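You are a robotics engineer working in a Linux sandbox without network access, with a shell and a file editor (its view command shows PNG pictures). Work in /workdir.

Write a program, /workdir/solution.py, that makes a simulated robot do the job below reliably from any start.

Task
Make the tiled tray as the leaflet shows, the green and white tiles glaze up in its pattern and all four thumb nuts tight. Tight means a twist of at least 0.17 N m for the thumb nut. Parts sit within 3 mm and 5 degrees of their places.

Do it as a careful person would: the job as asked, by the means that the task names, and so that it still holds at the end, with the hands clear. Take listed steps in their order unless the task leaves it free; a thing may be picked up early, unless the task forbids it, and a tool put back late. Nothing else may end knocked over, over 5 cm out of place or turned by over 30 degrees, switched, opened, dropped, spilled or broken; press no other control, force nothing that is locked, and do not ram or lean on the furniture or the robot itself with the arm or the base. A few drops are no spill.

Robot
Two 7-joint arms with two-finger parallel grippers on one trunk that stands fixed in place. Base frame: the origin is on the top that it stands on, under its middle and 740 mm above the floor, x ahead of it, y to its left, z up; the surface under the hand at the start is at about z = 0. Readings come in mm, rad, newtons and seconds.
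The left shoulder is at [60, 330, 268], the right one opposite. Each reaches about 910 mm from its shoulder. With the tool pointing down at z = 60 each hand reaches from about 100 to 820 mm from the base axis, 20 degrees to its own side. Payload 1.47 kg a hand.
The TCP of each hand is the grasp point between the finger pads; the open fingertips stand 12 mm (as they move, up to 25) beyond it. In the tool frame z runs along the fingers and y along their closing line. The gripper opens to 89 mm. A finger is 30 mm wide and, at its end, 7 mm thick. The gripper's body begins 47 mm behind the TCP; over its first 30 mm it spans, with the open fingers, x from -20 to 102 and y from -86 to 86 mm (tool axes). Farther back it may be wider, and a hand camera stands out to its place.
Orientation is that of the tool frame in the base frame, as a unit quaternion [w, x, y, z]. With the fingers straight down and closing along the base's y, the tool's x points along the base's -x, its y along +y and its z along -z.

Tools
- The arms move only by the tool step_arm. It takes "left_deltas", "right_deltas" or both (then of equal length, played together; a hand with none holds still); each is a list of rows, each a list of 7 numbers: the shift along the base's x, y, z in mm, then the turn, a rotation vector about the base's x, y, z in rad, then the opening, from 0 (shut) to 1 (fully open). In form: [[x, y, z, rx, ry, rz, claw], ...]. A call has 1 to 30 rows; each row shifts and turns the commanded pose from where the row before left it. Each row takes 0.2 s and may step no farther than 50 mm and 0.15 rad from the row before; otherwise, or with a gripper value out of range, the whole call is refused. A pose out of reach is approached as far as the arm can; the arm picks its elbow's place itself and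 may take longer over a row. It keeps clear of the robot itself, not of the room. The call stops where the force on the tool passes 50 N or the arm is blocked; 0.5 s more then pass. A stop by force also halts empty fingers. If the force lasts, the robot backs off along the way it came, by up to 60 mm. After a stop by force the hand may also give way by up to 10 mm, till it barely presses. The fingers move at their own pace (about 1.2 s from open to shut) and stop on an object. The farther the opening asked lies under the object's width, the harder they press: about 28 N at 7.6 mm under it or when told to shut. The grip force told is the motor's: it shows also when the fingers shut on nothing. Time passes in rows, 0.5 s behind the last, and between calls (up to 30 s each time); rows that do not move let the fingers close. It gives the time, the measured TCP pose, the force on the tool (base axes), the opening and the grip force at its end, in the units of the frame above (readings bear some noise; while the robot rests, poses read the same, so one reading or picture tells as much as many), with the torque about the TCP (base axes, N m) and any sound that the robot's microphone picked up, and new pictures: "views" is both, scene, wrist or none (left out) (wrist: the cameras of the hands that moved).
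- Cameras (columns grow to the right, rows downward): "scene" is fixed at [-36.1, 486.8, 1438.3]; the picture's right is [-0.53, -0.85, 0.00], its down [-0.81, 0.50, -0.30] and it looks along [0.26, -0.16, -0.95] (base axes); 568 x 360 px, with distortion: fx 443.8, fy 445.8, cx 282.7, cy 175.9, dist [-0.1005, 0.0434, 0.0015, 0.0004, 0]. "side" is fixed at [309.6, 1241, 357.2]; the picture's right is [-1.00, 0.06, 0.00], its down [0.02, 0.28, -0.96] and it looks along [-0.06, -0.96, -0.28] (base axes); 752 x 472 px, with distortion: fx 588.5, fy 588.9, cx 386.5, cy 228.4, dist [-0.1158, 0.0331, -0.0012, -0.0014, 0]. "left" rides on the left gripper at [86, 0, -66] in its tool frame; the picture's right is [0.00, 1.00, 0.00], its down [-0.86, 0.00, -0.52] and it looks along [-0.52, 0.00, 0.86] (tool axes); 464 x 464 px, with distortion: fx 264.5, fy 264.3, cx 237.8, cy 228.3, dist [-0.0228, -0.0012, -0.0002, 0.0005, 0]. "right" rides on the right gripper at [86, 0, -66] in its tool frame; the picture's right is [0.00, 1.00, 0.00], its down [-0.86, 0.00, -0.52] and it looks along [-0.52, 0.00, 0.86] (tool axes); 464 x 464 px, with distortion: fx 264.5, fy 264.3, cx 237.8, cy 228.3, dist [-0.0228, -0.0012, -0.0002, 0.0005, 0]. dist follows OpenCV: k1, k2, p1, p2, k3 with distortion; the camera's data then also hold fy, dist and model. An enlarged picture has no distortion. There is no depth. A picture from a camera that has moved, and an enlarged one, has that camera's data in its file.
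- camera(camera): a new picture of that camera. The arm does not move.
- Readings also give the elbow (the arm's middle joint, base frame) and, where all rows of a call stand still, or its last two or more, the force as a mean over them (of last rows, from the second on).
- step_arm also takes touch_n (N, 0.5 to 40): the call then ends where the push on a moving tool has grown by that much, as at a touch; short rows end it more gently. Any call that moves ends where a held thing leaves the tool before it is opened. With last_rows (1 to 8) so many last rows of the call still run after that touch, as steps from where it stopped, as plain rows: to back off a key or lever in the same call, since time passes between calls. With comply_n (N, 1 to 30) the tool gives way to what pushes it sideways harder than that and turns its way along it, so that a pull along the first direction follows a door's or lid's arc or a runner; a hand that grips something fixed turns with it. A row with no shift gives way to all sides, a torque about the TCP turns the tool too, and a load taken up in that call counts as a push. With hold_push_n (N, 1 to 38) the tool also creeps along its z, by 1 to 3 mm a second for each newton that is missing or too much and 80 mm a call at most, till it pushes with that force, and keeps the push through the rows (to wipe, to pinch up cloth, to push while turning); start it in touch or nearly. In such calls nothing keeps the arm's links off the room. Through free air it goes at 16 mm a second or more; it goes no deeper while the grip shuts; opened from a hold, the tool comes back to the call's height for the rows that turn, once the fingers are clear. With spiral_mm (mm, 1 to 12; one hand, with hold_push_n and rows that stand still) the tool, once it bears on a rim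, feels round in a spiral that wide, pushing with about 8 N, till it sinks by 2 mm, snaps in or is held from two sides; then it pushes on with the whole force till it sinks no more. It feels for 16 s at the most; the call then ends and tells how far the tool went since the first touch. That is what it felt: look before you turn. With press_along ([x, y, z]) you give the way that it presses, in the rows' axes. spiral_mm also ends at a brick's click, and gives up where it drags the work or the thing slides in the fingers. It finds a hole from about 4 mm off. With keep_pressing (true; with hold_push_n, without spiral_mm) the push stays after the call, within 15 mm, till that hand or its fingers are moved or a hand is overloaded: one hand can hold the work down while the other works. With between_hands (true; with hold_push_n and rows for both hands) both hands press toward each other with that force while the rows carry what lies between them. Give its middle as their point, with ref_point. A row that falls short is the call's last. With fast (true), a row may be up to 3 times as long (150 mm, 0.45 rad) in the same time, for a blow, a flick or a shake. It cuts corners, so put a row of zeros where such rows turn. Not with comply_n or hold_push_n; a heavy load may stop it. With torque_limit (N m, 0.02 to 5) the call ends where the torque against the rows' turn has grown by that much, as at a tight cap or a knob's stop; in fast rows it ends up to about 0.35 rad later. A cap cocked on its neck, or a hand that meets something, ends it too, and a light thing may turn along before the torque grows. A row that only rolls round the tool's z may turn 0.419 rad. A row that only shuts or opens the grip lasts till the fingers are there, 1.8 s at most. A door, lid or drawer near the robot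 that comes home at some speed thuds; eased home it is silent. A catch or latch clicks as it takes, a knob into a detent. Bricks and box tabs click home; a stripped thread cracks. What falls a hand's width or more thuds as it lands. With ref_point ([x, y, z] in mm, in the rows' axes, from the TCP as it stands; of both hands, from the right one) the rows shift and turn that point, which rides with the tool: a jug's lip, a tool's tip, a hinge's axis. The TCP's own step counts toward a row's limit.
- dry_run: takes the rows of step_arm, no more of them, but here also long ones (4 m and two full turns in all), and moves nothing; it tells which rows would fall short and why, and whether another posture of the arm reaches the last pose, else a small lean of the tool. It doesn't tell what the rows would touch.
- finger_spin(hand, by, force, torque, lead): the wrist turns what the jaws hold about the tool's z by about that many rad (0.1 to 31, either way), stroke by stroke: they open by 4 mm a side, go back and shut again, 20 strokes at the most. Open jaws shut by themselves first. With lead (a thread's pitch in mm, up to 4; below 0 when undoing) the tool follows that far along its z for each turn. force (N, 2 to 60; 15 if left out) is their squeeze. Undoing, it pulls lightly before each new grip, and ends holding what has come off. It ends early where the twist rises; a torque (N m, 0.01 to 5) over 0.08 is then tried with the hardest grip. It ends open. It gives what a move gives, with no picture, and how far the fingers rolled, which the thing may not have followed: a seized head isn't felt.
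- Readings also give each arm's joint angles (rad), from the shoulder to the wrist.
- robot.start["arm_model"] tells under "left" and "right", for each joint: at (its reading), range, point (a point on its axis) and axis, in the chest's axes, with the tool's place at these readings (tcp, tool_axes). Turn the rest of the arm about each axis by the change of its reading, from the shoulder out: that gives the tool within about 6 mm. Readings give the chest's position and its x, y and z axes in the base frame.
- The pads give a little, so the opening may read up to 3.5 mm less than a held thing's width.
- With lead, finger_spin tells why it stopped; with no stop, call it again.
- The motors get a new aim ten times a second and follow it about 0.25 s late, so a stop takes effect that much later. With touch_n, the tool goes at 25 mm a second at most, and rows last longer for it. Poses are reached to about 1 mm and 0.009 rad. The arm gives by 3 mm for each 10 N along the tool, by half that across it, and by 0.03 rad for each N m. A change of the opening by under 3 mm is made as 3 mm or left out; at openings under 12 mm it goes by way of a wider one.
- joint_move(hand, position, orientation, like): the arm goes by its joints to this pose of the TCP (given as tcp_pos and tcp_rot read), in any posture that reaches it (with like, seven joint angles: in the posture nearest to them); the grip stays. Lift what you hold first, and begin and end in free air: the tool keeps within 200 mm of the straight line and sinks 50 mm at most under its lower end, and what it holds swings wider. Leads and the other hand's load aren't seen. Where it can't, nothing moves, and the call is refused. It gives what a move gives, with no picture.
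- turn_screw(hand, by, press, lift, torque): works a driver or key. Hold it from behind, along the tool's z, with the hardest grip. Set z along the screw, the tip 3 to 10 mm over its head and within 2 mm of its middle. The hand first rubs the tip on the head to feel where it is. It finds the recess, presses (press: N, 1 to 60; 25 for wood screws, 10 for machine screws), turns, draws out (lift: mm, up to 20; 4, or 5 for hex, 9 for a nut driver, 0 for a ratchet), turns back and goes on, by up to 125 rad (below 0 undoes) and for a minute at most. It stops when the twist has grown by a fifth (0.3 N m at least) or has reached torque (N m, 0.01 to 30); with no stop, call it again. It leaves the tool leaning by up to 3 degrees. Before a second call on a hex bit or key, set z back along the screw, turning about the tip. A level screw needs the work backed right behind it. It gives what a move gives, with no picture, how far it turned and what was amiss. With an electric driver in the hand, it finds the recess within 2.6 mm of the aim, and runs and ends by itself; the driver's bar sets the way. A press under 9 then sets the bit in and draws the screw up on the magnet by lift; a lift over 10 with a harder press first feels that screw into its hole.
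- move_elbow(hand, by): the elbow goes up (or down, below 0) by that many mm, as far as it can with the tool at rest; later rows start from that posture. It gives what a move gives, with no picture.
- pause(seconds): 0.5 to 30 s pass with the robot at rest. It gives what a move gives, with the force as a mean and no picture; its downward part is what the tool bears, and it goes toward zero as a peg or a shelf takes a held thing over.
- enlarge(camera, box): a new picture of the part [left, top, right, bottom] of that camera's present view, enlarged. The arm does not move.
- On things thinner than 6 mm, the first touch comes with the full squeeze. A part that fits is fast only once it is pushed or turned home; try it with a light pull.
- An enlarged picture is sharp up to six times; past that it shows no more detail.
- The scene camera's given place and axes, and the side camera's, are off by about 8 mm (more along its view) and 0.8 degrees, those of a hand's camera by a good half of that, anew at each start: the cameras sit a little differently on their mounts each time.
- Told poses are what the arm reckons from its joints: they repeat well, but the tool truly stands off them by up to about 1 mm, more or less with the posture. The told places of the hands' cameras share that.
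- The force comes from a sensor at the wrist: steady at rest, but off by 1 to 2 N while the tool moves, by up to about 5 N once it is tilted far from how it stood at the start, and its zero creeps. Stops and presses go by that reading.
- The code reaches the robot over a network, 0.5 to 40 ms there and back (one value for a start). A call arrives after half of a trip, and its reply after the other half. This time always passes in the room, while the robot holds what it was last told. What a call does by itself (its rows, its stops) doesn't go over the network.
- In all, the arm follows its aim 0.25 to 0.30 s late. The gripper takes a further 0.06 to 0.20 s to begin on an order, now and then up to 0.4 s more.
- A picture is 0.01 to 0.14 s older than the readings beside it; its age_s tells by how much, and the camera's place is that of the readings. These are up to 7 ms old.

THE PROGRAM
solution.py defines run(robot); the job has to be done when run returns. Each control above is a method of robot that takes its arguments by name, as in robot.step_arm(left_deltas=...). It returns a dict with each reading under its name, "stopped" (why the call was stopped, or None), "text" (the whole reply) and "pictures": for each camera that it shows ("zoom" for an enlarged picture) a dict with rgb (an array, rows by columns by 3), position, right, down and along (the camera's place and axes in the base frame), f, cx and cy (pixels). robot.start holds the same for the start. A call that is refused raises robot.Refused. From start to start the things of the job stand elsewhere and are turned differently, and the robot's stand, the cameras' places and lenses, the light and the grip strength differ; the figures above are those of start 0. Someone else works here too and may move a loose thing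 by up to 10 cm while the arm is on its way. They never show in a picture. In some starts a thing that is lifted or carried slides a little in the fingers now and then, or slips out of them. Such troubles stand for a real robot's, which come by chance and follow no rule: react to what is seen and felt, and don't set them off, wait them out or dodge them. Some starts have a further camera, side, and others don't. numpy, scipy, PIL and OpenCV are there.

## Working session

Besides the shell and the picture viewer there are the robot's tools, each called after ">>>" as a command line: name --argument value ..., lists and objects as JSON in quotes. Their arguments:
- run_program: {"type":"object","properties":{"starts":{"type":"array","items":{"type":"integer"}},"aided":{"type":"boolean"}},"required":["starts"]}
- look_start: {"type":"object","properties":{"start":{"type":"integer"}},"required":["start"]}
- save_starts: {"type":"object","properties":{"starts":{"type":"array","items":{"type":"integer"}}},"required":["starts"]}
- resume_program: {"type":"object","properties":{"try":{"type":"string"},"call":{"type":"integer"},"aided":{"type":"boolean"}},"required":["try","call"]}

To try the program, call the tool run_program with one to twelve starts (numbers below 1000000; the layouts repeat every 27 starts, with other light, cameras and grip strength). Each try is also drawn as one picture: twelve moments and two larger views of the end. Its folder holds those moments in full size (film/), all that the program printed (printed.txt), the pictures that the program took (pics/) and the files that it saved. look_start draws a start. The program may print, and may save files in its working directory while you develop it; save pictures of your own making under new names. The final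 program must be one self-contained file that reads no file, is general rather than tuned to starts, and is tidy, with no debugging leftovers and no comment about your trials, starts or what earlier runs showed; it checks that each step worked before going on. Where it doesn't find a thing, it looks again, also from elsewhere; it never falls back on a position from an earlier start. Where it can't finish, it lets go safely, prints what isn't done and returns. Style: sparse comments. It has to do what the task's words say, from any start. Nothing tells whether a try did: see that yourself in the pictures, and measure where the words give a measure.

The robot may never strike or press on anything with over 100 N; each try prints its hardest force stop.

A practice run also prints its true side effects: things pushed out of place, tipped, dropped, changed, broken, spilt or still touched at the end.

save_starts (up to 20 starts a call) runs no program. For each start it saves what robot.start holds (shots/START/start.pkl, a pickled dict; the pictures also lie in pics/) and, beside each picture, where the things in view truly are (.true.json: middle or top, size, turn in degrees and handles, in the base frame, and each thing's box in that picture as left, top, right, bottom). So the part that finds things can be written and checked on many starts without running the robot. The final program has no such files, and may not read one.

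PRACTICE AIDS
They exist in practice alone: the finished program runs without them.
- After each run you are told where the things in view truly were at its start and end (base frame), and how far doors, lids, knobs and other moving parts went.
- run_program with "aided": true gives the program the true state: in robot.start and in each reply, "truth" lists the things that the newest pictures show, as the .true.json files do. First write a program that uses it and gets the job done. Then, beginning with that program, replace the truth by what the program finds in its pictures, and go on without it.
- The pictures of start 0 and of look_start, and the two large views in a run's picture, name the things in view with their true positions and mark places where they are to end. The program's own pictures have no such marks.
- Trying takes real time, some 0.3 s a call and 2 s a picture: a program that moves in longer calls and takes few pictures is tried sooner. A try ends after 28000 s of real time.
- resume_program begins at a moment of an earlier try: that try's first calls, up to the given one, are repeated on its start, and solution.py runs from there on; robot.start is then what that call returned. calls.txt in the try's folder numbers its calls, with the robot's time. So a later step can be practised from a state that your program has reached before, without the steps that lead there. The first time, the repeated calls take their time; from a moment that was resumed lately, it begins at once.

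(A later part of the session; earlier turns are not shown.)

```bash
cd /workdir && wc -l src/*.py && cat src/a_vision.py
```

```text
  554 src/a_vision.py
  189 src/b_arm.py
  202 src/c_bench.py
  243 src/d_rig.py
  549 src/e_job.py
 1737 total
"""Assembles the tiled tray: long rails, white tiles, green tiles, short rails, thumb nuts.

Lengths are in mm, angles in rad, poses are 4x4 matrices in the base frame.
A part's frame has x along its length and its origin in the middle of its underside.
"""
import itertools
import time
from collections import namedtuple
from functools import lru_cache

import cv2
import numpy as np
from numpy.linalg import inv, norm
from scipy import ndimage
from scipy.spatial.distance import cdist
from scipy.spatial.transform import Rotation

PI = np.pi
RING = np.array([[np.cos(a), np.sin(a), 0] for a in np.arange(48) * PI / 24])

# ---------------------------------------------------------------- the kit

BOARD_TOP, RAIL_TOP, STUD_TOP, REST_TOP = 10, 30, 37, 12
STUDS = [(u, v) for u in (-111, 111) for v in (-86, 86)]
NUT_RADIUS, NUT_HEIGHT, NUT_BORE, COLLAR_RADIUS, COLLAR_HEIGHT = 10.8, 16, 3.1, 6.5, 4
BOXES = {
    'board': [(-120, -95, 0, 120, 95, BOARD_TOP)]
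             + [(u - 3, v - 3, 0, u + 3, v + 3, STUD_TOP) for u, v in STUDS],
    'long rail': [(-120, -9, 0, 120, 9, 10), (-101.5, -9, 0, 101.5, 9, 20)],
    'short rail': [(-95, -9, 10, 95, 9, 20), (-76.5, -9, 0, 76.5, 9, 20)],
    'white tile': [(-50, -24.5, 0, 50, 24.5, 9)],
    'green tile': [(-50, -24.5, 0, 50, 24.5, 9)],
    'thumb nut': [(-11, -6, 0, 11, 6, NUT_HEIGHT), (-6, -11, 0, 6, 11, NUT_HEIGHT)],
}
KIT = {'long rail': 2, 'short rail': 2, 'white tile': 2, 'green tile': 4, 'thumb nut': 4}
FINGERTIPS = {'long rail': 6, 'short rail': 11, 'white tile': 2, 'green tile': 2, 'thumb nut': 6}
GLIMPSED, SURVEYED, EXAMINED = range(3)
OTHER, TABLE, PLY, WOOD, BRASS, GREEN, WHITE, UNSEEN = range(8)
MATERIAL = {'board': PLY, 'long rail': WOOD, 'short rail': WOOD,
            'white tile': WHITE, 'green tile': GREEN, 'thumb nut': BRASS}
ROUNDING = {PLY: 0.6, WOOD: 0.6, WHITE: 1.2, GREEN: 1.2, BRASS: 1.3}


# ---------------------------------------------------------------- geometry

def pose(x=0.0, y=0.0, z=0.0, yaw=0.0):
    c, s = np.cos(yaw), np.sin(yaw)
    return np.array([[c, -s, 0, x], [s, c, 0, y], [0, 0, 1, z], [0, 0, 0, 1.0]])


def twist(six):
    T = np.eye(4)
    T[:3, :3] = cv2.Rodrigues(np.array(six[3:6], float))[0]
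    T[:3, 3] = six[:3]
    return T


def tipped(about_x=0.0, about_y=0.0):
    return twist([0, 0, 0, about_x, 0, 0]) @ twist([0, 0, 0, 0, about_y, 0])


def apply(T, points):
    return np.asarray(points, float) @ T[:3, :3].T + T[:3, 3]


def yaw_of(T):
    return np.arctan2(-T[0, 1], T[1, 1])


def wrap(angle, period=2 * PI):
    return (angle + period / 2) % period - period / 2


def unit(vectors):
    return vectors / np.maximum(norm(vectors, axis=-1, keepdims=True), 1e-9)


def cheapest(options):
    return min(options, key=lambda option: option[0])


def best(options):
    return max(options, key=lambda option: option[0])


def difference(a, b):
    """Shift and rotation vector, in base axes, that lead from pose a to pose b."""
    turn = Rotation.from_matrix(b[:3, :3] @ a[:3, :3].T).as_rotvec()
    return np.r_[b[:3, 3] - a[:3, 3], turn]


def apart(a, b):
    return norm(difference(a, b) * [1, 1, 1, 100, 100, 100])


def advanced(T, six):
    out = twist(six)
    out[:3, :3] = out[:3, :3] @ T[:3, :3]
    out[:3, 3] += T[:3, 3]
    return out


def box_points(boxes, step):
    """Points that fill the boxes, their corners included."""
    grids = [np.meshgrid(*[np.linspace(b[i], b[i + 3], int((b[i + 3] - b[i]) / step) + 2) for i in range(3)])
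             for b in boxes]
    return np.vstack([np.stack(grid, -1).reshape(-1, 3) for grid in grids])


def tip_reach(opening):
    """How far the fingertips stand beyond the TCP; the fingers swing on links."""
    return np.sqrt(55 ** 2 - (opening / 2 - 8.9) ** 2) - 29.6


def finger_boxes(opening):
    y, z = opening / 2, tip_reach(opening)
    one = [(-15, y, z - 8, 15, y + 7, z), (-16, y, z - 42, 16, y + 13, z - 8),
           (-19, y + 2, z - 60, 19, y + 27, z - 38), (-19, min(y + 2, 14), -72, 19, y + 42, z - 54)]
    return np.array(one + [(a, -e, c, d, -b, f) for a, b, c, d, e, f in one])


def box_distance(boxes, points):
    """Signed distance of points from a body made of boxes."""
    d = np.maximum(boxes[:, :3] - points[..., None, :], points[..., None, :] - boxes[:, 3:])
    return (norm(np.maximum(d, 0), axis=-1) + np.minimum(d.max(-1), 0)).min(-1)


class Part:
    """A part that has toppled is kept as an upright one in its place, with toppled as its true z axis."""

    def __init__(self, kind, T):
        self.kind, self.T, self.material, self.is_tile = kind, T, MATERIAL[kind], 'tile' in kind
        self.trust, self.inlaid, self.toppled, self.clutter = GLIMPSED, False, None, np.zeros((0, 3))
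        self.boxes = np.array(BOXES[kind], float)
        self.body = self.boxes[:1] if kind == 'board' else self.boxes
        self.size = self.body[:, 3:].max(0) - self.body[:, :3].min(0)

    @property
    def centre(self):
        return apply(self.T, [0, 0, self.size[2] / 2])

    @property
    def height_unknown(self):
        return self.is_tile and self.trust != EXAMINED

    @property
    def top(self):
        return apply(self.T, box_points(self.boxes, 1000))[:, 2].max() + 12 * (self.toppled is not None)

    def points(self, step):
        return apply(self.T, box_points(self.body, step))

    def distance(self, points):
        return box_distance(self.boxes, apply(inv(self.T), points))

    def hit(self, eye, points):
        """Where the rays from the eye enter the part: 1 at the points, inf for a miss."""
        back = inv(self.T)
        origin = apply(back, eye)
        ray = (apply(back, points) - origin)[:, None] + 1e-9
        a, b = (self.boxes[:, :3] - origin) / ray, (self.boxes[:, 3:] - origin) / ray
        near, far = np.minimum(a, b).max(-1), np.maximum(a, b).min(-1)
        return np.where(near < far, near, np.inf).min(-1)

    def outline(self, eye):
        """Points of the silhouette (of an inlaid tile, of its top) in the part's frame, with tangents and normals."""
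        eye, r = apply(inv(self.T), eye), ROUNDING[self.material]
        rows = []
        if self.material == BRASS:
            for radius, z, side in ((COLLAR_RADIUS, 0, -1), (NUT_RADIUS, COLLAR_HEIGHT, -1), (NUT_RADIUS, NUT_HEIGHT, 1)):
                p = RING * (radius - r) + [0, 0, z - side * r]
                on = (((eye - p) * RING).sum(1) > 0) != (side * (eye[2] - z) > 0)
                if radius < NUT_RADIUS:
                    on &= norm((p * (eye[2] - COLLAR_HEIGHT) + eye * COLLAR_HEIGHT)[:, :2], axis=1) > NUT_RADIUS * abs(eye[2])
                rows.append(np.c_[p, np.cross([0, 0, 1], RING), RING + [0, 0, side]][on])
            for out, z in itertools.product(unit(np.cross([[0, 0, 1], [0, 0, -1]], eye)), range(7, 14)):
                rows.append(np.r_[out[:2] * (NUT_RADIUS - r), z, 0, 0, 1, out])
        else:
            for box, (a, b, c) in itertools.product(self.body, ((0, 1, 2), (1, 0, 2), (2, 0, 1))):
                ends, n = {-1: box[:3] + r, 1: box[3:] - r}, int(5 + (box[a + 3] - box[a]) / 5)
                for sb, sc in itertools.product((-1, 1), repeat=2):
                    faces_b, faces_c = sb * (eye[b] - ends[sb][b]) > 0, sc * (eye[c] - ends[sc][c]) > 0
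                    if (faces_c and c == 2) if self.inlaid else faces_b != faces_c:
                        edge = np.zeros((n, 9))
                        edge[:, a] = np.linspace(ends[-1][a] + 1.5, ends[1][a] - 1.5, n)
                        edge[:, [b, c, 3 + a, 6 + b, 6 + c]] = ends[sb][b], ends[sc][c], 1, sb, sc * (not faces_c)
                        rows.append(edge[1::3] if a == 2 else edge)
        p, tangent, away = np.split(np.vstack(rows), 3, axis=1)
        out = unit(np.cross(tangent, p - eye))
        out *= np.sign((out * away).sum(1, keepdims=True))
        return p + r * out, tangent, out


def size_of(kind):
    return Part(kind, pose()).size


def bore_outline(top):
    return RING[::2] * NUT_BORE + [0, 0, NUT_HEIGHT * top], np.cross([0, 0, 1], RING[::2]), -RING[::2]


# ---------------------------------------------------------------- pictures

def chroma(rgb):
    """Log ratios red to green and green to blue, and log brightness."""
    log = np.log(rgb + 8)
    return np.stack([log[..., 0] - log[..., 1], log[..., 1] - log[..., 2], log[..., 1]], -1)


def table_colour(colours, last):
    a, b, light = np.moveaxis(colours, -1, 0)
    if last is None:
        pink = (a > 0.08) & (a < 0.45) & (abs(b) < 0.2) & (a - b > 0.05)
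    else:
        pink = np.hypot(a - last[0], b - last[1]) < 0.08
    pink &= light > 4.2
    if pink.mean() > 0.08:
        return np.median(colours[pink], 0)
    return np.array([0.23, 0.03, 5.0]) if last is None else last


def materials(colours):
    """The material of each pixel, from its colour relative to the table's."""
    a, b, light = np.moveaxis(colours, -1, 0)
    return np.select(
        [(a < -0.33) & (b > 0.02),
         (b > 0.57) | ((b > 0.46) & (a < -0.02)),
         (b > 0.13) & (a < 0.3) & (a > 0.22 * b - 0.07),
         (b > 0.13) & (a < 0.3),
         (a < -0.125) & (light > -0.25),
         (abs(a) < 0.125) & (b > -0.13) & (light > -1.1)],
        [GREEN, BRASS, WOOD, PLY, WHITE, TABLE], OTHER).astype(np.uint8)


def camera_pose(picture):
    u, _, v = np.linalg.svd(np.array([picture[k] for k in ('right', 'down', 'along')], float).T)
    T = pose(*picture['position'])
    T[:3, :3] = u @ v
    return T


class View:
    def __init__(self, picture, error=np.eye(4), table=None):
        self.told = camera_pose(picture)
        self.T = self.told @ error
        self.focal = np.array([picture['f'], picture.get('fy', picture['f'])])
        self.middle = np.array([picture['cx'], picture['cy']]) - 0.5
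        self.lens = picture.get('dist', np.zeros(5))
        self.rgb = cv2.GaussianBlur(np.asarray(picture['rgb'], np.float32), (0, 0), 0.6)
        colours = chroma(self.rgb)
        self.table = table_colour(colours, table)
        self.labels = materials(colours - self.table)
        self.labels[[0, 1, -2, -1]] = self.labels[:, [0, 1, -2, -1]] = UNSEEN
        self.tool, self.load = None, None

    @property
    def eye(self):
        return self.T[:3, 3]

    def paint(self, image, T, boxes, value):
        corners = self.project(apply(T, box_points(boxes, 1000)))
        cv2.fillConvexPoly(image, cv2.convexHull(corners.round().astype(np.int32)), value)

    def hide_fingers(self, opening, margin):
        for box in finger_boxes(opening):
            self.paint(self.labels, self.tool, [box + np.repeat([-margin, margin], 3)], UNSEEN)

    def project(self, points):
        q = (np.asarray(points) - self.eye) @ self.T[:3, :3]
        depth = np.maximum(q[..., 2], 1.0)
        x, y = q[..., 0] / depth, q[..., 1] / depth
        r2 = np.minimum(x * x + y * y, 2.5)
        k1, k2, p1, p2, k3 = self.lens
        gain = 1 + r2 * (k1 + r2 * (k2 + r2 * k3)) + 2 * (p1 * y.clip(-2, 2) + p2 * x.clip(-2, 2))
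        return np.stack([x * gain + p2 * r2, y * gain + p1 * r2], -1) * self.focal + self.middle

    def label(self, pixels, image=None):
        at = np.rint(np.clip(pixels, 0, np.array(self.labels.shape[::-1]) - 1)).astype(int)
        return (self.labels if image is None else image)[at[..., 1], at[..., 0]]

    def label_at(self, points):
        return self.label(self.project(points))

    def covered(self, parts, margin):
        """The pixels that show one of the parts, taken that much wider."""
        mask = np.zeros_like(self.labels)
        for part in parts:
            self.paint(mask, part.T, part.boxes + np.array([-1, -1, 0, 1, 1, 0]) * margin, 1)
        return mask


def likeness(labels, material):
    """1 where the labels show that material, less for those that it is mistaken for."""
    table = np.zeros(UNSEEN + 1)
    table[material] = 1
    for other, value in {BRASS: {WOOD: 0.8, PLY: 0.75}, WOOD: {BRASS: 0.8, PLY: 0.4},
                         PLY: {WOOD: 0.6, BRASS: 0.6, WHITE: 0.5}, GREEN: {WHITE: 0.3}}.get(material, {}).items():
        table[other] = value
    return table[labels]


# ---------------------------------------------------------------- fitting shapes to edges

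Edges = namedtuple('Edges', 'view points pixels normals found weights tangents share')
Fit = namedtuple('Fit', 'support share spread agreement')


def find_edges(view, part, others, reach):
    """Looks across the part's visible silhouette, reach mm to either side, for its edge."""
    local, tangent, out = part.outline(view.eye)
    rim = len(local)
    facing = unit(view.eye - part.centre) @ part.T[:3, 2]
    if part.material == BRASS and reach < 4 and norm(part.centre - view.eye) < 230 and abs(facing) > 0.55:
        local, tangent, out = (np.vstack(pair) for pair in zip((local, tangent, out), bore_outline(facing > 0)))
    points, beside = apply(part.T, local), apply(part.T, local + 0.9 * out)
    pixels = view.project(points)
    along = unit(view.project(apply(part.T, local + 0.2 * tangent)) - pixels)
    normals = np.c_[-along[:, 1], along[:, 0]]
    scale = ((view.project(beside) - pixels) * normals).sum(1) / 0.9
    normals *= np.sign(scale)[:, None]
    visible = (view.label(pixels + 3 * normals) != UNSEEN) & (view.label(pixels - 3 * normals) != UNSEEN)
    outermost = np.isinf(part.hit(view.eye, beside)) | (part.material == BRASS)
    real = outermost | part.inlaid
    for other in others:
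        if other is not part:
            visible &= other.hit(view.eye, 2 * points - beside) > 0.997
            if other.material == part.material:
                visible &= (other.hit(view.eye, beside) > 1.25) & (other.distance(points) > 4.5)
    keep = visible & real
    points, pixels, along, normals = points[keep], pixels[keep], along[keep], normals[keep]
    share = keep.sum() / max(real.sum(), 1)
    if not keep.any():
        return Edges(view, points, pixels, normals, keep[keep], scale[keep], tangent[keep], share)

    bore = np.flatnonzero(keep) >= rim
    span = np.clip(reach * abs(scale[keep]), 2.5, 60)[:, None]
    offsets = np.arange(-int(2 * span.max()) - 10, int(2 * span.max()) + 11) / 2
    line = pixels[:, None] + offsets[:, None] * normals[:, None]
    profile = sum(cv2.remap(view.rgb, (line + k * along[:, None]).astype(np.float32), None, cv2.INTER_LINEAR,
                            borderMode=cv2.BORDER_REPLICATE) for k in (-1, 0, 1)) / 3
    labels = view.label(line)
    like = likeness(labels, part.material)
    like[bore] = profile[bore, :, 1] > 0.55 * profile[bore, :, 1].max(1, keepdims=True)
    like = ndimage.uniform_filter1d(like, 7, axis=1)
    inner, outer = like[:, 5:-15], like[:, 15:-5]
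    colours = chroma(profile) * [1.5, 1.5, 0.8]
    if part.material == GREEN:  # as dark as the joints between tiles, so only its hue tells it from them
        profile = colours = profile @ [[-0.0125], [0.025], [-0.0125]]
    step = norm(colours[:, 7:-13] - colours[:, 13:-7], axis=2)
    offsets = offsets[10:-10]
    score = step / (step + 0.3) * (0.15 + inner) * (1.15 - outer) * (1 - 0.4 * (offsets / span) ** 2)
    hidden = ndimage.maximum_filter1d(labels, 9, axis=1)[:, 10:-10] == UNSEEN
    score[(abs(offsets) > span) | hidden] = 0
    peak, rows = score.argmax(1), np.arange(len(points))

    window = profile[rows[:, None], peak[:, None] + np.arange(5, 16)]
    slope = np.einsum('ijk,ik->ij', np.diff(window, axis=1), window[:, -1] - window[:, 0]).clip(0) ** 2
    fine = slope @ (np.arange(10) / 2 - 2.25) / np.maximum(slope.sum(1), 1e-6)
    found = (score[rows, peak] > 0.07) & (step[rows, peak] > 0.1)
    weights = np.where(points[:, 2] > part.centre[2], 1.0, 0.4) * np.where(outermost[keep], 1.0, 0.25)
    return Edges(view, points, pixels + (offsets[peak] + fine)[:, None] * normals, normals,
                 found, weights, tangent[keep], share)


def misfit(edges, motion=np.eye(4)):
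    return np.concatenate([((e.view.project(apply(motion, e.points)) - e.pixels) * e.normals).sum(1)
                           for e in edges])


def solve(residual, x, sigma, edges, reach):
    """Robust Gauss-Newton with a prior around zero; gives x and its covariance."""
    trust = np.concatenate([e.found * e.weights for e in edges])
    prior = np.diag(1 / sigma ** 2)
    for scale in np.geomspace(max(2 * reach, 1), max(reach / 4, 0.6), 4):
        r = residual(x)
        jacobian = np.stack([(residual(x + d) - r) / 1e-5 for d in np.eye(len(x)) * 1e-5], 1)
        step = np.zeros(len(x))
        for _ in range(4):
            weighted = jacobian.T * trust / (1 + ((r + jacobian @ step) / (2 * scale)) ** 2) ** 2
            covariance = inv(weighted @ jacobian + prior)
            step = -covariance @ (weighted @ r + prior @ x)
        x = x + step
    return x, covariance


def reaches(first):
    return [r for r in (24, 12, 6, 3) if r <= first] + [1.2, 1.2]


def fit(views, parts, others, sigma, reach):
    """Moves the parts as one body onto their edges; sigma is its freedom in the first part's axes."""
    frame = parts[0].T @ pose(z=parts[0].size[2] / 2)
    back, before = inv(frame), [p.T for p in parts]
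    x, sigma = np.zeros(6), np.array(sigma, float)
    for r in reaches(reach):
        undo = frame @ inv(twist(x)) @ back
        edges = [find_edges(v, p, [*parts, *others, *([v.load] if v.load else [])], r)
                 for v in views for p in parts]
        x, covariance = solve(lambda y: misfit(edges, frame @ twist(y) @ back @ undo), x, sigma, edges, r)
        for p, T in zip(parts, before):
            p.T = frame @ twist(x) @ back @ T
    slack = np.concatenate([np.maximum(1.3, 0.6 * e.view.focal[0] / norm(e.points - e.view.eye, axis=1))
                            for e in edges])
    off = np.where(np.concatenate([e.found for e in edges]), abs(misfit(edges, frame @ twist(x) @ back @ undo)) / slack, 9)
    tangents = abs(np.vstack([e.tangents for e in edges]))
    groups = [tangents[:, 0] > 0.7, tangents[:, 1] > 0.7] if len(parts) == 1 else [tangents[:, 2] < 0.7]
    weights = np.concatenate([e.weights for e in edges])
    support = min([np.average(off[g] < 1, weights=weights[g]) for g in groups if g.sum() > 3], default=0.0)
    return Fit(support, np.mean([e.share for e in edges]), np.sqrt(covariance.diagonal()[:2].max()),
               weights @ np.exp(-off ** 2 / 2) / max(weights.sum(), 1))


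def fit_mount(views, board):
    """Finds how a hand camera truly sits on its mount, from several views of the board."""
    start, x = board.T, np.zeros(9)
    sigma = np.array([8, 8, 8, 0.012, 0.012, 0.012, 30, 30, 0.2])

    def place(y):
        for v in views:
            v.T = v.told @ twist(y)
        return start @ pose(y[6], y[7], 0, y[8])

    for r in [24] + reaches(24):
        undo = inv(board.T)
        edges = [find_edges(v, board, [], r) for v in views]
        x, _ = solve(lambda y: misfit(edges, place(y) @ undo), x, sigma, edges, r)
        board.T = place(x)
    support = min(np.sum(e.found & (abs(misfit([e], board.T @ undo)) < 1.0)) / max(len(e.found), 30) for e in edges)
    return twist(x), support


def colour_match(view, part, others):
    """How well the part's inside has its colour, and how much of its surroundings is table."""
    grid = box_points([np.r_[-0.36 * part.size[:2], 0, 0.36 * part.size[:2], 0]], 6)
    points = apply(part.T, grid + [0, 0, part.size[2] * 0.7])
    labels = view.label_at(points)
    seen = labels != UNSEEN
    for other in others:
        if other is not part:
            seen &= other.hit(view.eye, points) > 0.98
    local, _, out = part.outline(view.eye)
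    around = view.label_at(apply(part.T, local + 7 * out))
    inside = likeness(labels[seen], part.material).sum() / max(seen.sum(), 1)
    return inside, np.sum(around == TABLE) / max(np.sum(around != UNSEEN), 1)


def flat(z_play=0.5):
    return [15, 15, z_play, 0.002, 0.002, 0.2]


def blobs(view, labels, heights, step=2.0):
    """Rectangles (pose, length, width) round the places that show those labels at all the heights."""
    radius = min(1.5 * view.eye[2], 520)
    axis = np.arange(-radius, radius, step)
    x, y = np.meshgrid(axis + view.eye[0], axis + view.eye[1])
    mask = np.all([np.isin(view.label_at(np.dstack([x, y, 0 * x + z])), labels) for z in heights], 0)
    mask = cv2.morphologyEx(ndimage.binary_fill_holes(mask).astype(np.uint8), cv2.MORPH_OPEN, np.ones((3, 3)))
    for contour in cv2.findContours(mask, cv2.RETR_EXTERNAL, cv2.CHAIN_APPROX_NONE)[0]:
        (cx, cy), (a, b), angle = cv2.minAreaRect(contour)
        yaw = np.radians(angle if a > b else angle + 90)
        yield pose(x[0, 0] + cx * step, y[0, 0] + cy * step, 0, yaw), (max(a, b) + 1) * step, (min(a, b) + 1) * step


def candidates(view):
    for T, length, width in blobs(view, (WOOD, BRASS), (5, 10, 15)):
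        if 150 < length < 275 and 10 < width < 38:
            yield [Part(kind, T) for kind in ('long rail', 'short rail')]
    for T, length, width in blobs(view, (WOOD, BRASS, PLY), (9,)):
        if length < 48 and 16 < width < 32:
            yield [Part('thumb nut', T)]
    for kind in ('white tile', 'green tile'):
        for T, length, width in blobs(view, (MATERIAL[kind],), (REST_TOP + 4, REST_TOP + 8)):
            if 80 < length < 122 and 36 < width < 68:
                yield [Part(kind, T @ pose(z=REST_TOP))]


def lying_freedom(part):
    return flat(6 if part.height_unknown else 0.5)


def discover(view, known):
    """Parts that lie flat in the picture and aren't among the known ones."""
    new = []
    for options in candidates(view):
        if any(p.distance(options[0].centre) < 6 for p in known + new):
            continue
        rated = []
        for part in options:
            result = fit([view], [part], known, lying_freedom(part), 6)
            inside, on_table = colour_match(view, part, known)
            ends = view.label_at(apply(part.T, [[side * (part.size[0] / 2 + 4), 0, 9] for side in (-1, 1)]))
            whole = result.share > 0.7 and result.spread < 3 and UNSEEN not in ends
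            if whole and result.support > 0.7 and inside > 0.72 and on_table > 0.4:
                rated.append((result.support + inside, part))
        if rated:
            new.append(best(rated)[1])
    return new


def plane(near, radius, step, z):
    return np.mgrid[-radius:radius + 1:step, -radius:radius + 1:step, :1].transpose(1, 2, 3, 0)[:, :, 0] + [*near[:2], z]


def match(grid, inside, outside, kind, yaws, band):
    """The pose on the grid that has the most of one image inside the part and of the other in a band round it."""
    step = round(grid[1, 0, 0] - grid[0, 0, 0])
    n = int((norm(size_of(kind)[:2]) / 2 + band) / step)
    patch, matches = plane((0, 0), n * step, step, 9.5), []
    for yaw in yaws:
        distance = Part(kind, pose(yaw=yaw)).distance(patch)
        score = sum(cv2.filter2D(image.astype(np.float32), -1, mask / mask.sum(), borderType=cv2.BORDER_CONSTANT)
                    for image, mask in ((inside, distance < 1), (outside, (distance > 3) & (distance < band))))
        row, column = np.unravel_index(score.argmax(), score.shape)
        matches.append((score.max(), pose(*grid[row, column], yaw)))
    return best(matches)


def recognise(views, guess, known):
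    """Tries each way in which a fallen part can come to rest; gives the best one's agreement and the part."""
    middle = pose(z=10 if guess.material == BRASS else guess.size[2] / 2)
    if guess.material == BRASS:
        ways = [(pose(yaw=yaw) @ tipped(0, tilt), (0.02 + 0.2 * np.sin(tilt), 0.02))
                for tilt, yaw in [(0, 0), (PI, 0), *itertools.product((0.87, PI / 2), np.arange(8) * PI / 4)]]
    elif guess.material == WOOD:
        ways = [(tipped(roll), (0.02, 0.1)) for roll in np.arange(4) * PI / 2]
    else:
        ways = [(tipped(*tilt), (0.1, 0.1)) for tilt in [(0, 0), (0.7, 0), (-0.7, 0), *0.25 * RING[::12, :2]]]
    trials = []
    for way, play in ways:
        part = Part(guess.kind, guess.T @ middle @ way @ inv(middle))
        for reach in (12 if part.is_tile else 6, 3):
            result = fit(views, [part], known, [15, 15, 15, *play, 0.1], reach)
        colour = np.median([colour_match(view, part, known)[0] for view in views])
        trials.append((result.agreement - max(0.7 - colour, 0), part))
    return best(trials)


def stand_in(part):
    """Poses a fallen part like an upright one that the fingers would take at the same spot."""
    T, up = part.T, part.T[:3, 2]
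    roll, (x, y, z) = np.arctan2(T[2, 1], T[2, 2]), apply(T, [0, 0, 10])
    if part.material == BRASS:
        if up[2] < 0.85:
            part.T, part.toppled = pose(x, y, z - (9 if up[2] > -0.7 else 7), np.arctan2(up[1], up[0])), up
    elif part.material == WOOD:
        part.T = T @ pose(z=10) @ tipped(-roll) @ pose(z=-10)
        if z < 13:
            part.T = pose(x, y, 0, yaw_of(part.T))
        if abs(roll) > PI / 4:
            part.T, part.toppled = part.T @ pose(z=12.7 - FINGERTIPS[part.kind]), up
    elif abs(roll) > 0.12:
        heel, low_edge = max(min(abs(roll), 0.25), abs(roll) - 0.45), pose(0, -np.copysign(24.5, roll), 9)
        part.T = T @ low_edge @ tipped(np.copysign(heel, roll) - roll) @ inv(low_edge) @ pose(z=11 * heel - 1)
        part.toppled = up
```

```bash
cd /workdir && cat src/b_arm.py src/c_bench.py
```

```text
# ---------------------------------------------------------------- one arm

UPPER_ARM, FOREARM, WRIST_OFFSET, HAND_LENGTH, FULL_GAP = 297.7, 351.2, 76, 247, 88.8
DOWN = np.diag([-1.0, 1, -1, 1])


class Mishap(Exception):
    """Something went wrong that another attempt may put right."""


class Blocked(Mishap):
    """A move fell short."""


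def tool_pose(x, y, z, yaw):
    """Fingers straight down, with the camera on the side opposite to yaw."""
    return pose(x, y, z, yaw) @ DOWN


def raised(T, height):
    return pose(z=height) @ T


def tilt_of(T):
    return np.arccos(min(abs(T[2, 2]), 1))


@lru_cache(maxsize=None)
def hand_points(gap):
    """Points of the fingers, the camera, the gripper's body and the wrist, in tool axes."""
    fingers = finger_boxes(gap)
    return np.vstack([box_points(fingers[::4], 8), box_points(fingers, 20),
                      box_points([(68, -18, -88, 102, 18, -47), (-38, -55, -130, 38, 55, -85)], 50),
                      box_points([(-38, -45, -280, 38, 45, -200)], 100)])


def outfit(gap, kind=None, grasp=None):
    """Points of the hand and of what it holds, in tool axes."""
    hand = hand_points(round(gap))
    return np.vstack([hand, Part(kind, grasp).points(25)]) if kind else hand


class Arm:
    def __init__(self, robot, name):
        self.robot, self.name, self.reply = robot, name, robot.start
        model = robot.start['arm_model'][name]
        self.shoulder = np.add(model['point'][0], robot.start['chest position'])
        self.sense = np.sign(model['axis'][0][2])
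        self.gap = FULL_GAP
        self.mount = inv(self.T) @ camera_pose(robot.start['pictures'][name])
        self.error, self.calibrated, self.table = np.eye(4), False, None
        self.load, self.grasp = None, None

    def reading(self, key):
        return np.array(self.reply[f'{self.name}_{key}'], float)

    @property
    def T(self):
        T = pose(*self.reading('tcp_pos'))
        T[:3, :3] = Rotation.from_quat(np.roll(self.reading('tcp_rot'), -1)).as_matrix()
        return T

    def outfit(self):
        return outfit(float(self.reading('opening')), self.load and self.load.kind, self.grasp)

    def polar(self, T):
        """Radius and bearing from the shoulder, height, roll of the wrist, and lean about the tool's x and y."""
        x, y = T[:2, 3] - self.shoulder[:2]
        bearing = np.arctan2(y, x)
        return np.array([np.hypot(x, y), bearing, T[2, 3], wrap(yaw_of(T) - bearing - PI),
                         -np.arcsin(T[2, 1]), np.arctan2(T[2, 0], -T[2, 2])])

    def from_polar(self, radius, bearing, z, roll, lean_x=0.0, lean_y=0.0):
        x, y = self.shoulder[:2] + radius * np.array([np.cos(bearing), np.sin(bearing)])
        return tool_pose(x, y, z, bearing + roll + PI) @ tipped(lean_x, lean_y)

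    def present_polar(self):
        polar, joint = self.polar(self.T), -self.sense * self.reading('joint angles')[6]
        polar[3] = joint + wrap(polar[3] - joint)
        return polar

    def joints(self, T):
        """Shoulder, elbow and wrist for that pose of the tool, with the elbow up."""
        flange = T[:3, 3] - HAND_LENGTH * T[:3, 2]
        outward = unit((flange - self.shoulder) * [1, 1, 0])
        wrist = flange - WRIST_OFFSET * unit(outward - outward @ T[:3, 2] * T[:3, 2])
        span = max(norm(wrist - self.shoulder), 1)
        rise = (np.arcsin((wrist[2] - self.shoulder[2]) / span)
                + np.arccos(np.clip((UPPER_ARM ** 2 + span ** 2 - FOREARM ** 2) / (2 * UPPER_ARM * span), -1, 1)))
        elbow = self.shoulder + UPPER_ARM * (np.cos(rise) * outward + [0, 0, np.sin(rise)])
        return self.shoulder, elbow, wrist

    def skeleton(self, T):
        joints = [*self.joints(T), *apply(T, [[0, 0, -HAND_LENGTH], [0, 0, -40], [60, 0, -70]])]
        return np.vstack([np.linspace(a, b, 5) for a, b in zip(joints, joints[1:])])

    def bulge(self, T):
        """The middle of the shoulder's housing, which stands out to the inner side."""
        return apply(pose(*self.shoulder, self.polar(T)[1]), [0, -np.copysign(70, self.shoulder[1]), 0])

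    def follow(self, poses, gaps=None, **options):
        """Runs a row for each pose; False if the touch or twist that was asked for ended the move."""
        gaps = gaps or [self.gap] * len(poses)
        rows = [[*difference(a, b).tolist(), min(float(gap) / FULL_GAP, 1.0)]
                for a, b, gap in zip([self.T, *poses], poses, gaps)]
        for first in range(0, len(rows), 30):
            last = min(first + 30, len(rows)) - 1
            self.reply = self.robot.step_arm(**{f'{self.name}_deltas': rows[first:last + 1]}, **options)
            stop, self.gap = self.reply['stopped'] or '', gaps[last]
            if 'left the tool' in stop:
                raise Mishap('the part slipped out of the fingers')
            if stop and options:
                return False
            if stop or apart(poses[last], self.T) > 12:
                raise Blocked(f'the {self.name} hand did not get to its aim')
        return True

    def line(self, target, step=25.0, turn=0.14, **options):
        six = difference(self.T, target)
        count = int(max(norm(six[:3]) / step, norm(six[3:]) / turn)) + 1
        return self.follow([advanced(self.T, six * (i + 1) / count) for i in range(count)], **options)

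    def shift(self, x=0.0, y=0.0, z=0.0):
        self.line(pose(x, y, z) @ self.T, 10)

    def hover(self, target, height):
        """Comes down to that height over the target in stages, each of which corrects the last one's error."""
        for above in (7, 3, 0):
            self.line(raised(target, height + above), 10)

    def touch(self, target, beyond, step, force=2.5):
        """Sinks to the target's height and beyond till it touches; gives how far it stayed short."""
        short = self.T[2, 3] - target[2, 3]
        for _ in range(3):
            self.line(raised(self.T, -short - beyond), step, touch_n=force)
            before, short = short, self.T[2, 3] - target[2, 3]
            if short < 2 or short > before - 0.7:
                break
        return short

    def circle(self, radius):
        """Rubs the load round on what it bears on, pressing lightly."""
        centre = self.T
        radii = radius * np.r_[0, 0.5, np.ones(17), 0.5, 0]
        self.follow([pose(r * np.cos(i * PI / 8), r * np.sin(i * PI / 8), -1.3) @ centre for i, r in enumerate(radii)]
                    + [centre])

    def roll_to(self, target):
        angle = wrap(yaw_of(self.T) - yaw_of(target))
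        self.follow([self.T @ pose(yaw=a) for a in np.linspace(0, angle, int(abs(angle) / 0.415) + 2)[1:]] + [target])

    def grip(self, gap):
        if gap != self.gap:
            self.follow([self.T], [gap])
        return self.reading('opening')

    def holds(self):
        return self.load is not None and self.reading('opening') > self.gap + 2 and self.reading('grasp_force') > 4

    def winding(self):
        """How far the posture has drifted from that with the elbow up."""
        return norm(self.reading('joint angles')[[2, 4]] * [1, 1.7])

    def unwind(self):
        """Brings the elbow back over the line from the shoulder to the hand."""
        like, (_, bearing, _, roll, _, _) = self.reading('joint angles'), self.polar(self.T)
        like[::2] = self.sense * bearing, 0, 0, -self.sense * roll
        self.reply = self.robot.joint_move(hand=self.name, position=self.reading('tcp_pos').tolist(),
                                           orientation=self.reading('tcp_rot').tolist(), like=like.tolist())

    def spin(self, angle, torque):
        """Turns a nut on by one stroke; True once it takes that torque."""
        self.reply = self.robot.finger_spin(hand=self.name, by=angle, lead=1.0, torque=torque)
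        self.gap = float(self.reading('opening'))
        return 'torque asked for' in (self.reply['stopped'] or '')

    def view_of(self, picture):
        view = View(picture, self.error, self.table)
        self.table, view.tool, view.load = view.table, view.told @ inv(self.mount), self.load
        view.hide_fingers(self.reading('opening'), 1.5 if self.calibrated else 8)
        if self.load:
            self.load.T = view.tool @ self.grasp
        return view

    def look(self):
        time.sleep(0.3)  # the arm lags its aim, and a picture is a little old
        return self.view_of(self.robot.camera(camera=self.name)['pictures'][self.name])


# ---------------------------------------------------------------- what is known of the table

VOXEL, CELL, HEADROOM = 20, 10, 265
CORNER = np.array([-400, -1100, 30])


class Bench:
    """The parts, the table's top as last seen, and the space that the cameras have seen to be empty."""

    def __init__(self):
        self.voxels = np.mgrid[-400:1201:VOXEL, -1100:1101:VOXEL, 30:311:VOXEL].transpose(1, 2, 3, 0)
        self.cells = np.mgrid[-400:1201:CELL, -1100:1101:CELL, 8:9].transpose(1, 2, 3, 0)[:, :, 0]
        self.empty = np.zeros(self.voxels.shape[:3], bool)
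        self.depth = np.zeros(self.voxels.shape[:3])
        self.seen = np.full(self.cells.shape[:2], UNSEEN, np.uint8)
        self.top = np.zeros(self.cells.shape[:2], bool)
        self.unsearched = np.ones(self.cells.shape[:2])
        self.board, self.placed, self.loose, self.last_loss = None, {}, [], None

    @property
    def tray(self):
        return [self.board, *self.placed.values()] if self.board else []

    @property
    def parts(self):
        return self.tray + self.loose

    def known(self, kind):
        return [p for p in self.parts if p.kind == kind]

    def lying(self, kind):
        return [p for p in self.loose if p.kind == kind]

    def chart(self, view, margin=8):
        """Enters what the view shows; space is empty where the table or a known part shows behind it."""
        clear = cv2.morphologyEx((view.labels == TABLE).astype(np.uint8), cv2.MORPH_OPEN, np.ones((5, 5)))
        labels, slant = view.label_at(self.cells), norm((self.cells - view.eye)[..., :2], axis=-1) / view.eye[2]
        hidden = (wider_than(labels == WHITE, 80) | wider_than(labels != TABLE, 150)) & ~np.isin(labels, (TABLE, PLY))
        np.copyto(self.seen, labels, where=(labels != UNSEEN) & ~hidden & (slant < np.where(self.seen == UNSEEN, 2.2, 1.2)))
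        regions, _ = ndimage.label(ndimage.binary_opening(self.seen == TABLE, np.ones((4, 4))))
        large = (np.bincount(regions.ravel()) > 80)[regions] & (regions > 0)
        if large.any():
            hull = cv2.convexHull(np.argwhere(large | self.top)[:, ::-1].astype(np.int32))
            self.top = cv2.fillConvexPoly(np.zeros_like(self.seen), hull, 1) > 0

        clear |= view.covered(self.parts, margin)
        clear = cv2.morphologyEx(clear, cv2.MORPH_CLOSE, np.ones((11, 11))) * (view.labels != UNSEEN)
        self.empty |= view.label(view.project(self.voxels), clear) > 0
        empty = (self.empty | (self.voxels[..., 2] > HEADROOM)) & self.top[::2, ::2, None]
        self.depth = VOXEL * np.where(empty, 0.5 - ndimage.distance_transform_edt(empty),
                                      ndimage.distance_transform_edt(~empty) - 0.5)

    def hazard(self, points):
        """How deep the points lie in space that isn't known to be empty; below zero if they stay out."""
        return ndimage.map_coordinates(self.depth, ((points - CORNER) / VOXEL).T, order=1, mode='nearest').T

    def room(self, keep_off):
        """For each cell, how far the table is bare round it."""
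        bare = (self.seen == TABLE) & self.top
        for part in [*self.parts, *keep_off]:
            bare[bare] = part.distance(self.cells[bare]) > (35 if part.kind == 'board' else 5)
        return CELL * ndimage.distance_transform_edt(bare)

    @staticmethod
    def read(chart, points):
        return ndimage.map_coordinates(chart, ((points - CORNER)[:, :2] / CELL).T, order=1)

    def settle(self, part):
        """Sets a level part down on the table, on a rest or on the part that it lies on."""
        footprint = part.points(12) * [1, 1, 0]
        below = [p for p in self.parts if p is not part and p.distance(footprint + [0, 0, p.centre[2]]).min() < 0]
        levels = [0] + ([p.T[2, 3] + p.size[2] for p in below] or [REST_TOP * part.is_tile])
        height = max(part.T[2, 3] + 1.5 * part.is_tile, 0)
        level = min(levels, key=lambda z: abs(z - height))
        if abs(level - height) < 4 + 2 * part.is_tile and tilt_of(part.T) * part.size[0] < 7.5:
            part.T = pose(*part.T[:2, 3], level, yaw_of(part.T))

    def refit(self, view, part):
        """Measures a loose part anew, or drops it if it is gone; True if the view shows it about where it was."""
        others = [p for p in self.parts if p is not part]
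        trial, colour = Part(part.kind, part.T), colour_match(view, part, others)[0]
        result = fit([view], [trial], others, lying_freedom(part), 6)
        fitted = result.support > 0.7 and result.spread < 2 and colour_match(view, trial, others)[0] > 0.7
        if fitted and part.toppled is None:
            part.T = advanced(part.T, difference(part.T, trial.T) * [1, 1, part.height_unknown, 0, 0, 1])
        if not fitted and result.share > 0.5 and colour < 0.35:
            self.loose.remove(part)
        return fitted or (part.trust == EXAMINED and colour > 0.6)

    def refresh(self, view, wanted=None):
        """Brings the loose parts up to date; gives those that the view has shown clearly."""
        far = [p for p in self.loose if p is not wanted
               and (view.label_at(p.centre) == UNSEEN or norm((p.centre - view.eye)[:2]) > 1.1 * view.eye[2])]
        sure = [p for p in list(self.loose) if p not in far and self.refit(view, p)]
        for part in discover(view, self.tray + sure + far):
            self.loose = [p for p in self.loose if p in sure or p.distance(part.points(10)).min() > 0] + [part]
            sure.append(part)
        return sure

    def rummage(self, views, kind, near, radius, decoys=()):
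        """A rough guess at a fallen part round that point, from colour that no known part accounts for."""
        material, size, images = MATERIAL[kind], size_of(kind), []
        worth = np.full(UNSEEN + 1, -1.0)
        worth[[WOOD, PLY, BRASS]] = {BRASS: (0.2, 0, 1), WOOD: (1, -0.5, 1)}.get(material, -1)
        worth[[material, UNSEEN]] = 1, 0
        for view in views:
            known = view.covered([p for p in [*self.parts, *decoys] if p.material == material], 2)
            images.append(np.minimum(worth[view.labels], 1 - 0.9 * known))
        matches, yaws = [], np.arange(0, PI, PI if material == BRASS else 14 / size[0])
        for z in (8, 18, 28, 38, 48) if len(views) > 1 else (18,):
            grid = plane(near, radius, 3, z)
            image = np.mean([view.label(view.project(grid), image) for view, image in zip(views, images)], 0)
            inside = np.where(self.hazard(plane(near, radius, 3, 90)) < 10, image, -1)
            matches.append(match(grid, inside, -1.5 * (image - 0.2).clip(0), kind, yaws, 16))
        score, T = best(matches)
        return score, Part(kind, T @ pose(z=-0.6 * size[2]))

    def clutter_round(self, views, part):
        """Points of the tile rests near the part."""
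        grid = plane(part.centre, int(part.size[0] / 2 + 40), 4, REST_TOP - 1)
        labels = np.array([view.label(view.project(grid), np.where(view.covered(self.parts, 3), UNSEEN, view.labels))
                           for view in views])
        return grid[np.isin(labels, (WOOD, PLY)).any(0) & (labels != TABLE).all(0)]

    def is_heaped(self, part):
        """Whether the part lies on the tray or on another part."""
        return clearance(part.points(8) - [0, 0, 5], [p for p in self.parts if p.centre[2] < part.centre[2] - 3]) < -1.5

    def confirm(self, view, part):
        """Whether the view shows a part of the tray about where it should be; a tile's place is taken from it."""
        others = [p for p in self.parts if p is not part]
        for reach in (3, 12) if part.is_tile else (3,):
            trial = Part(part.kind, part.T)
            trial.inlaid = part.is_tile
            result = fit([view], [trial], others, flat(0.3), reach)
            if result.support > 0.6 and colour_match(view, trial, others)[0] > 0.6:
                if not part.is_tile:
                    return True
                if result.spread < 1:
                    part.T = pose(*trial.T[:2, 3], BOARD_TOP, yaw_of(trial.T))
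                    return True
        return False

    def forget(self, part):
        """Gives the part up for lost, and marks its surroundings as the place to look for it."""
        self.loose = [p for p in self.loose if p is not part]
        self.placed = {step: p for step, p in self.placed.items() if p is not part}
        distance = norm((self.cells - part.centre)[..., :2], axis=-1)
        self.seen[distance < 60], self.unsearched[distance < 300], self.last_loss = part.material, 1, part.centre

    def track(self, view, freedom=(2, 2, 1, 0.002, 0.002, 0.01), reach=3, least=0.65):
        """Measures the board with its rails anew; False if their edges aren't about where they were."""
        frame = [p for p in self.tray if p.material in (PLY, WOOD)]
        trial = [Part(p.kind, p.T) for p in frame]
        result = fit([view], trial, [p for p in self.parts if p not in frame], freedom, reach)
        if result.support < least or result.spread > 3:
            return False
        self.move_tray(pose(*trial[0].T[:2, 3], 0, yaw_of(trial[0].T)))
        return True

    def find_tray(self, view, near):
        """Matches the tray's rectangle of colour round that point, then fits it to its edges."""
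        grid, before = plane(near, 320, 5, BOARD_TOP), self.board.T
        labels = view.label_at(grid)
        image = np.isin(labels, [WOOD] + [p.material for p in self.tray]).astype(float) - (labels == TABLE)
        _, T = match(grid, image, -0.4 * image, 'board', yaw_of(before) + np.arange(-15, 15) * PI / 30, 20)
        self.move_tray(raised(T, -BOARD_TOP))
        if self.track(view, (20, 20, 10, 0.02, 0.02, 0.2), 12, 0.6):
            return True
        self.move_tray(before)
        return False

    def move_tray(self, T):
        motion = T @ inv(self.board.T)
        for part in self.tray:
            part.T = motion @ part.T

    def lead(self, kinds):
        """The most promising place to look for parts of those kinds, and how often it has been searched."""
        open_cells = self.top.copy()
        for part in self.parts if 'board' not in kinds else []:
            open_cells[open_cells] = part.distance(self.cells[open_cells]) > 20
        promise = [ndimage.gaussian_filter((8 * likeness(self.seen, MATERIAL[kind]) ** 2 + 0.3 * (self.seen != TABLE))
                                           * open_cells, np.sqrt(size_of(kind)[1]) / 3) for kind in kinds]
        cell = (np.max(promise, 0) * self.unsearched).argmax()
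        point, searched = self.cells.reshape(-1, 3)[cell], round(-np.log(self.unsearched.flat[cell]))
        self.unsearched[norm(self.cells - point, axis=-1) < 100] /= np.e
        return point, searched


def wider_than(mask, width):
    """The regions of a mask of cells that are at least that wide."""
    core = ndimage.distance_transform_edt(mask) > width / 2 / CELL
    return core.any() & (ndimage.distance_transform_edt(~core) < width / 2 / CELL + 2)


def clearance(points, parts):
    middle = points.mean(0)
    radius = norm(points - middle, axis=1).max() + 60
    return min([p.distance(points).min() for p in parts if norm(p.centre - middle) < radius + norm(p.size) / 2] + [60])
```

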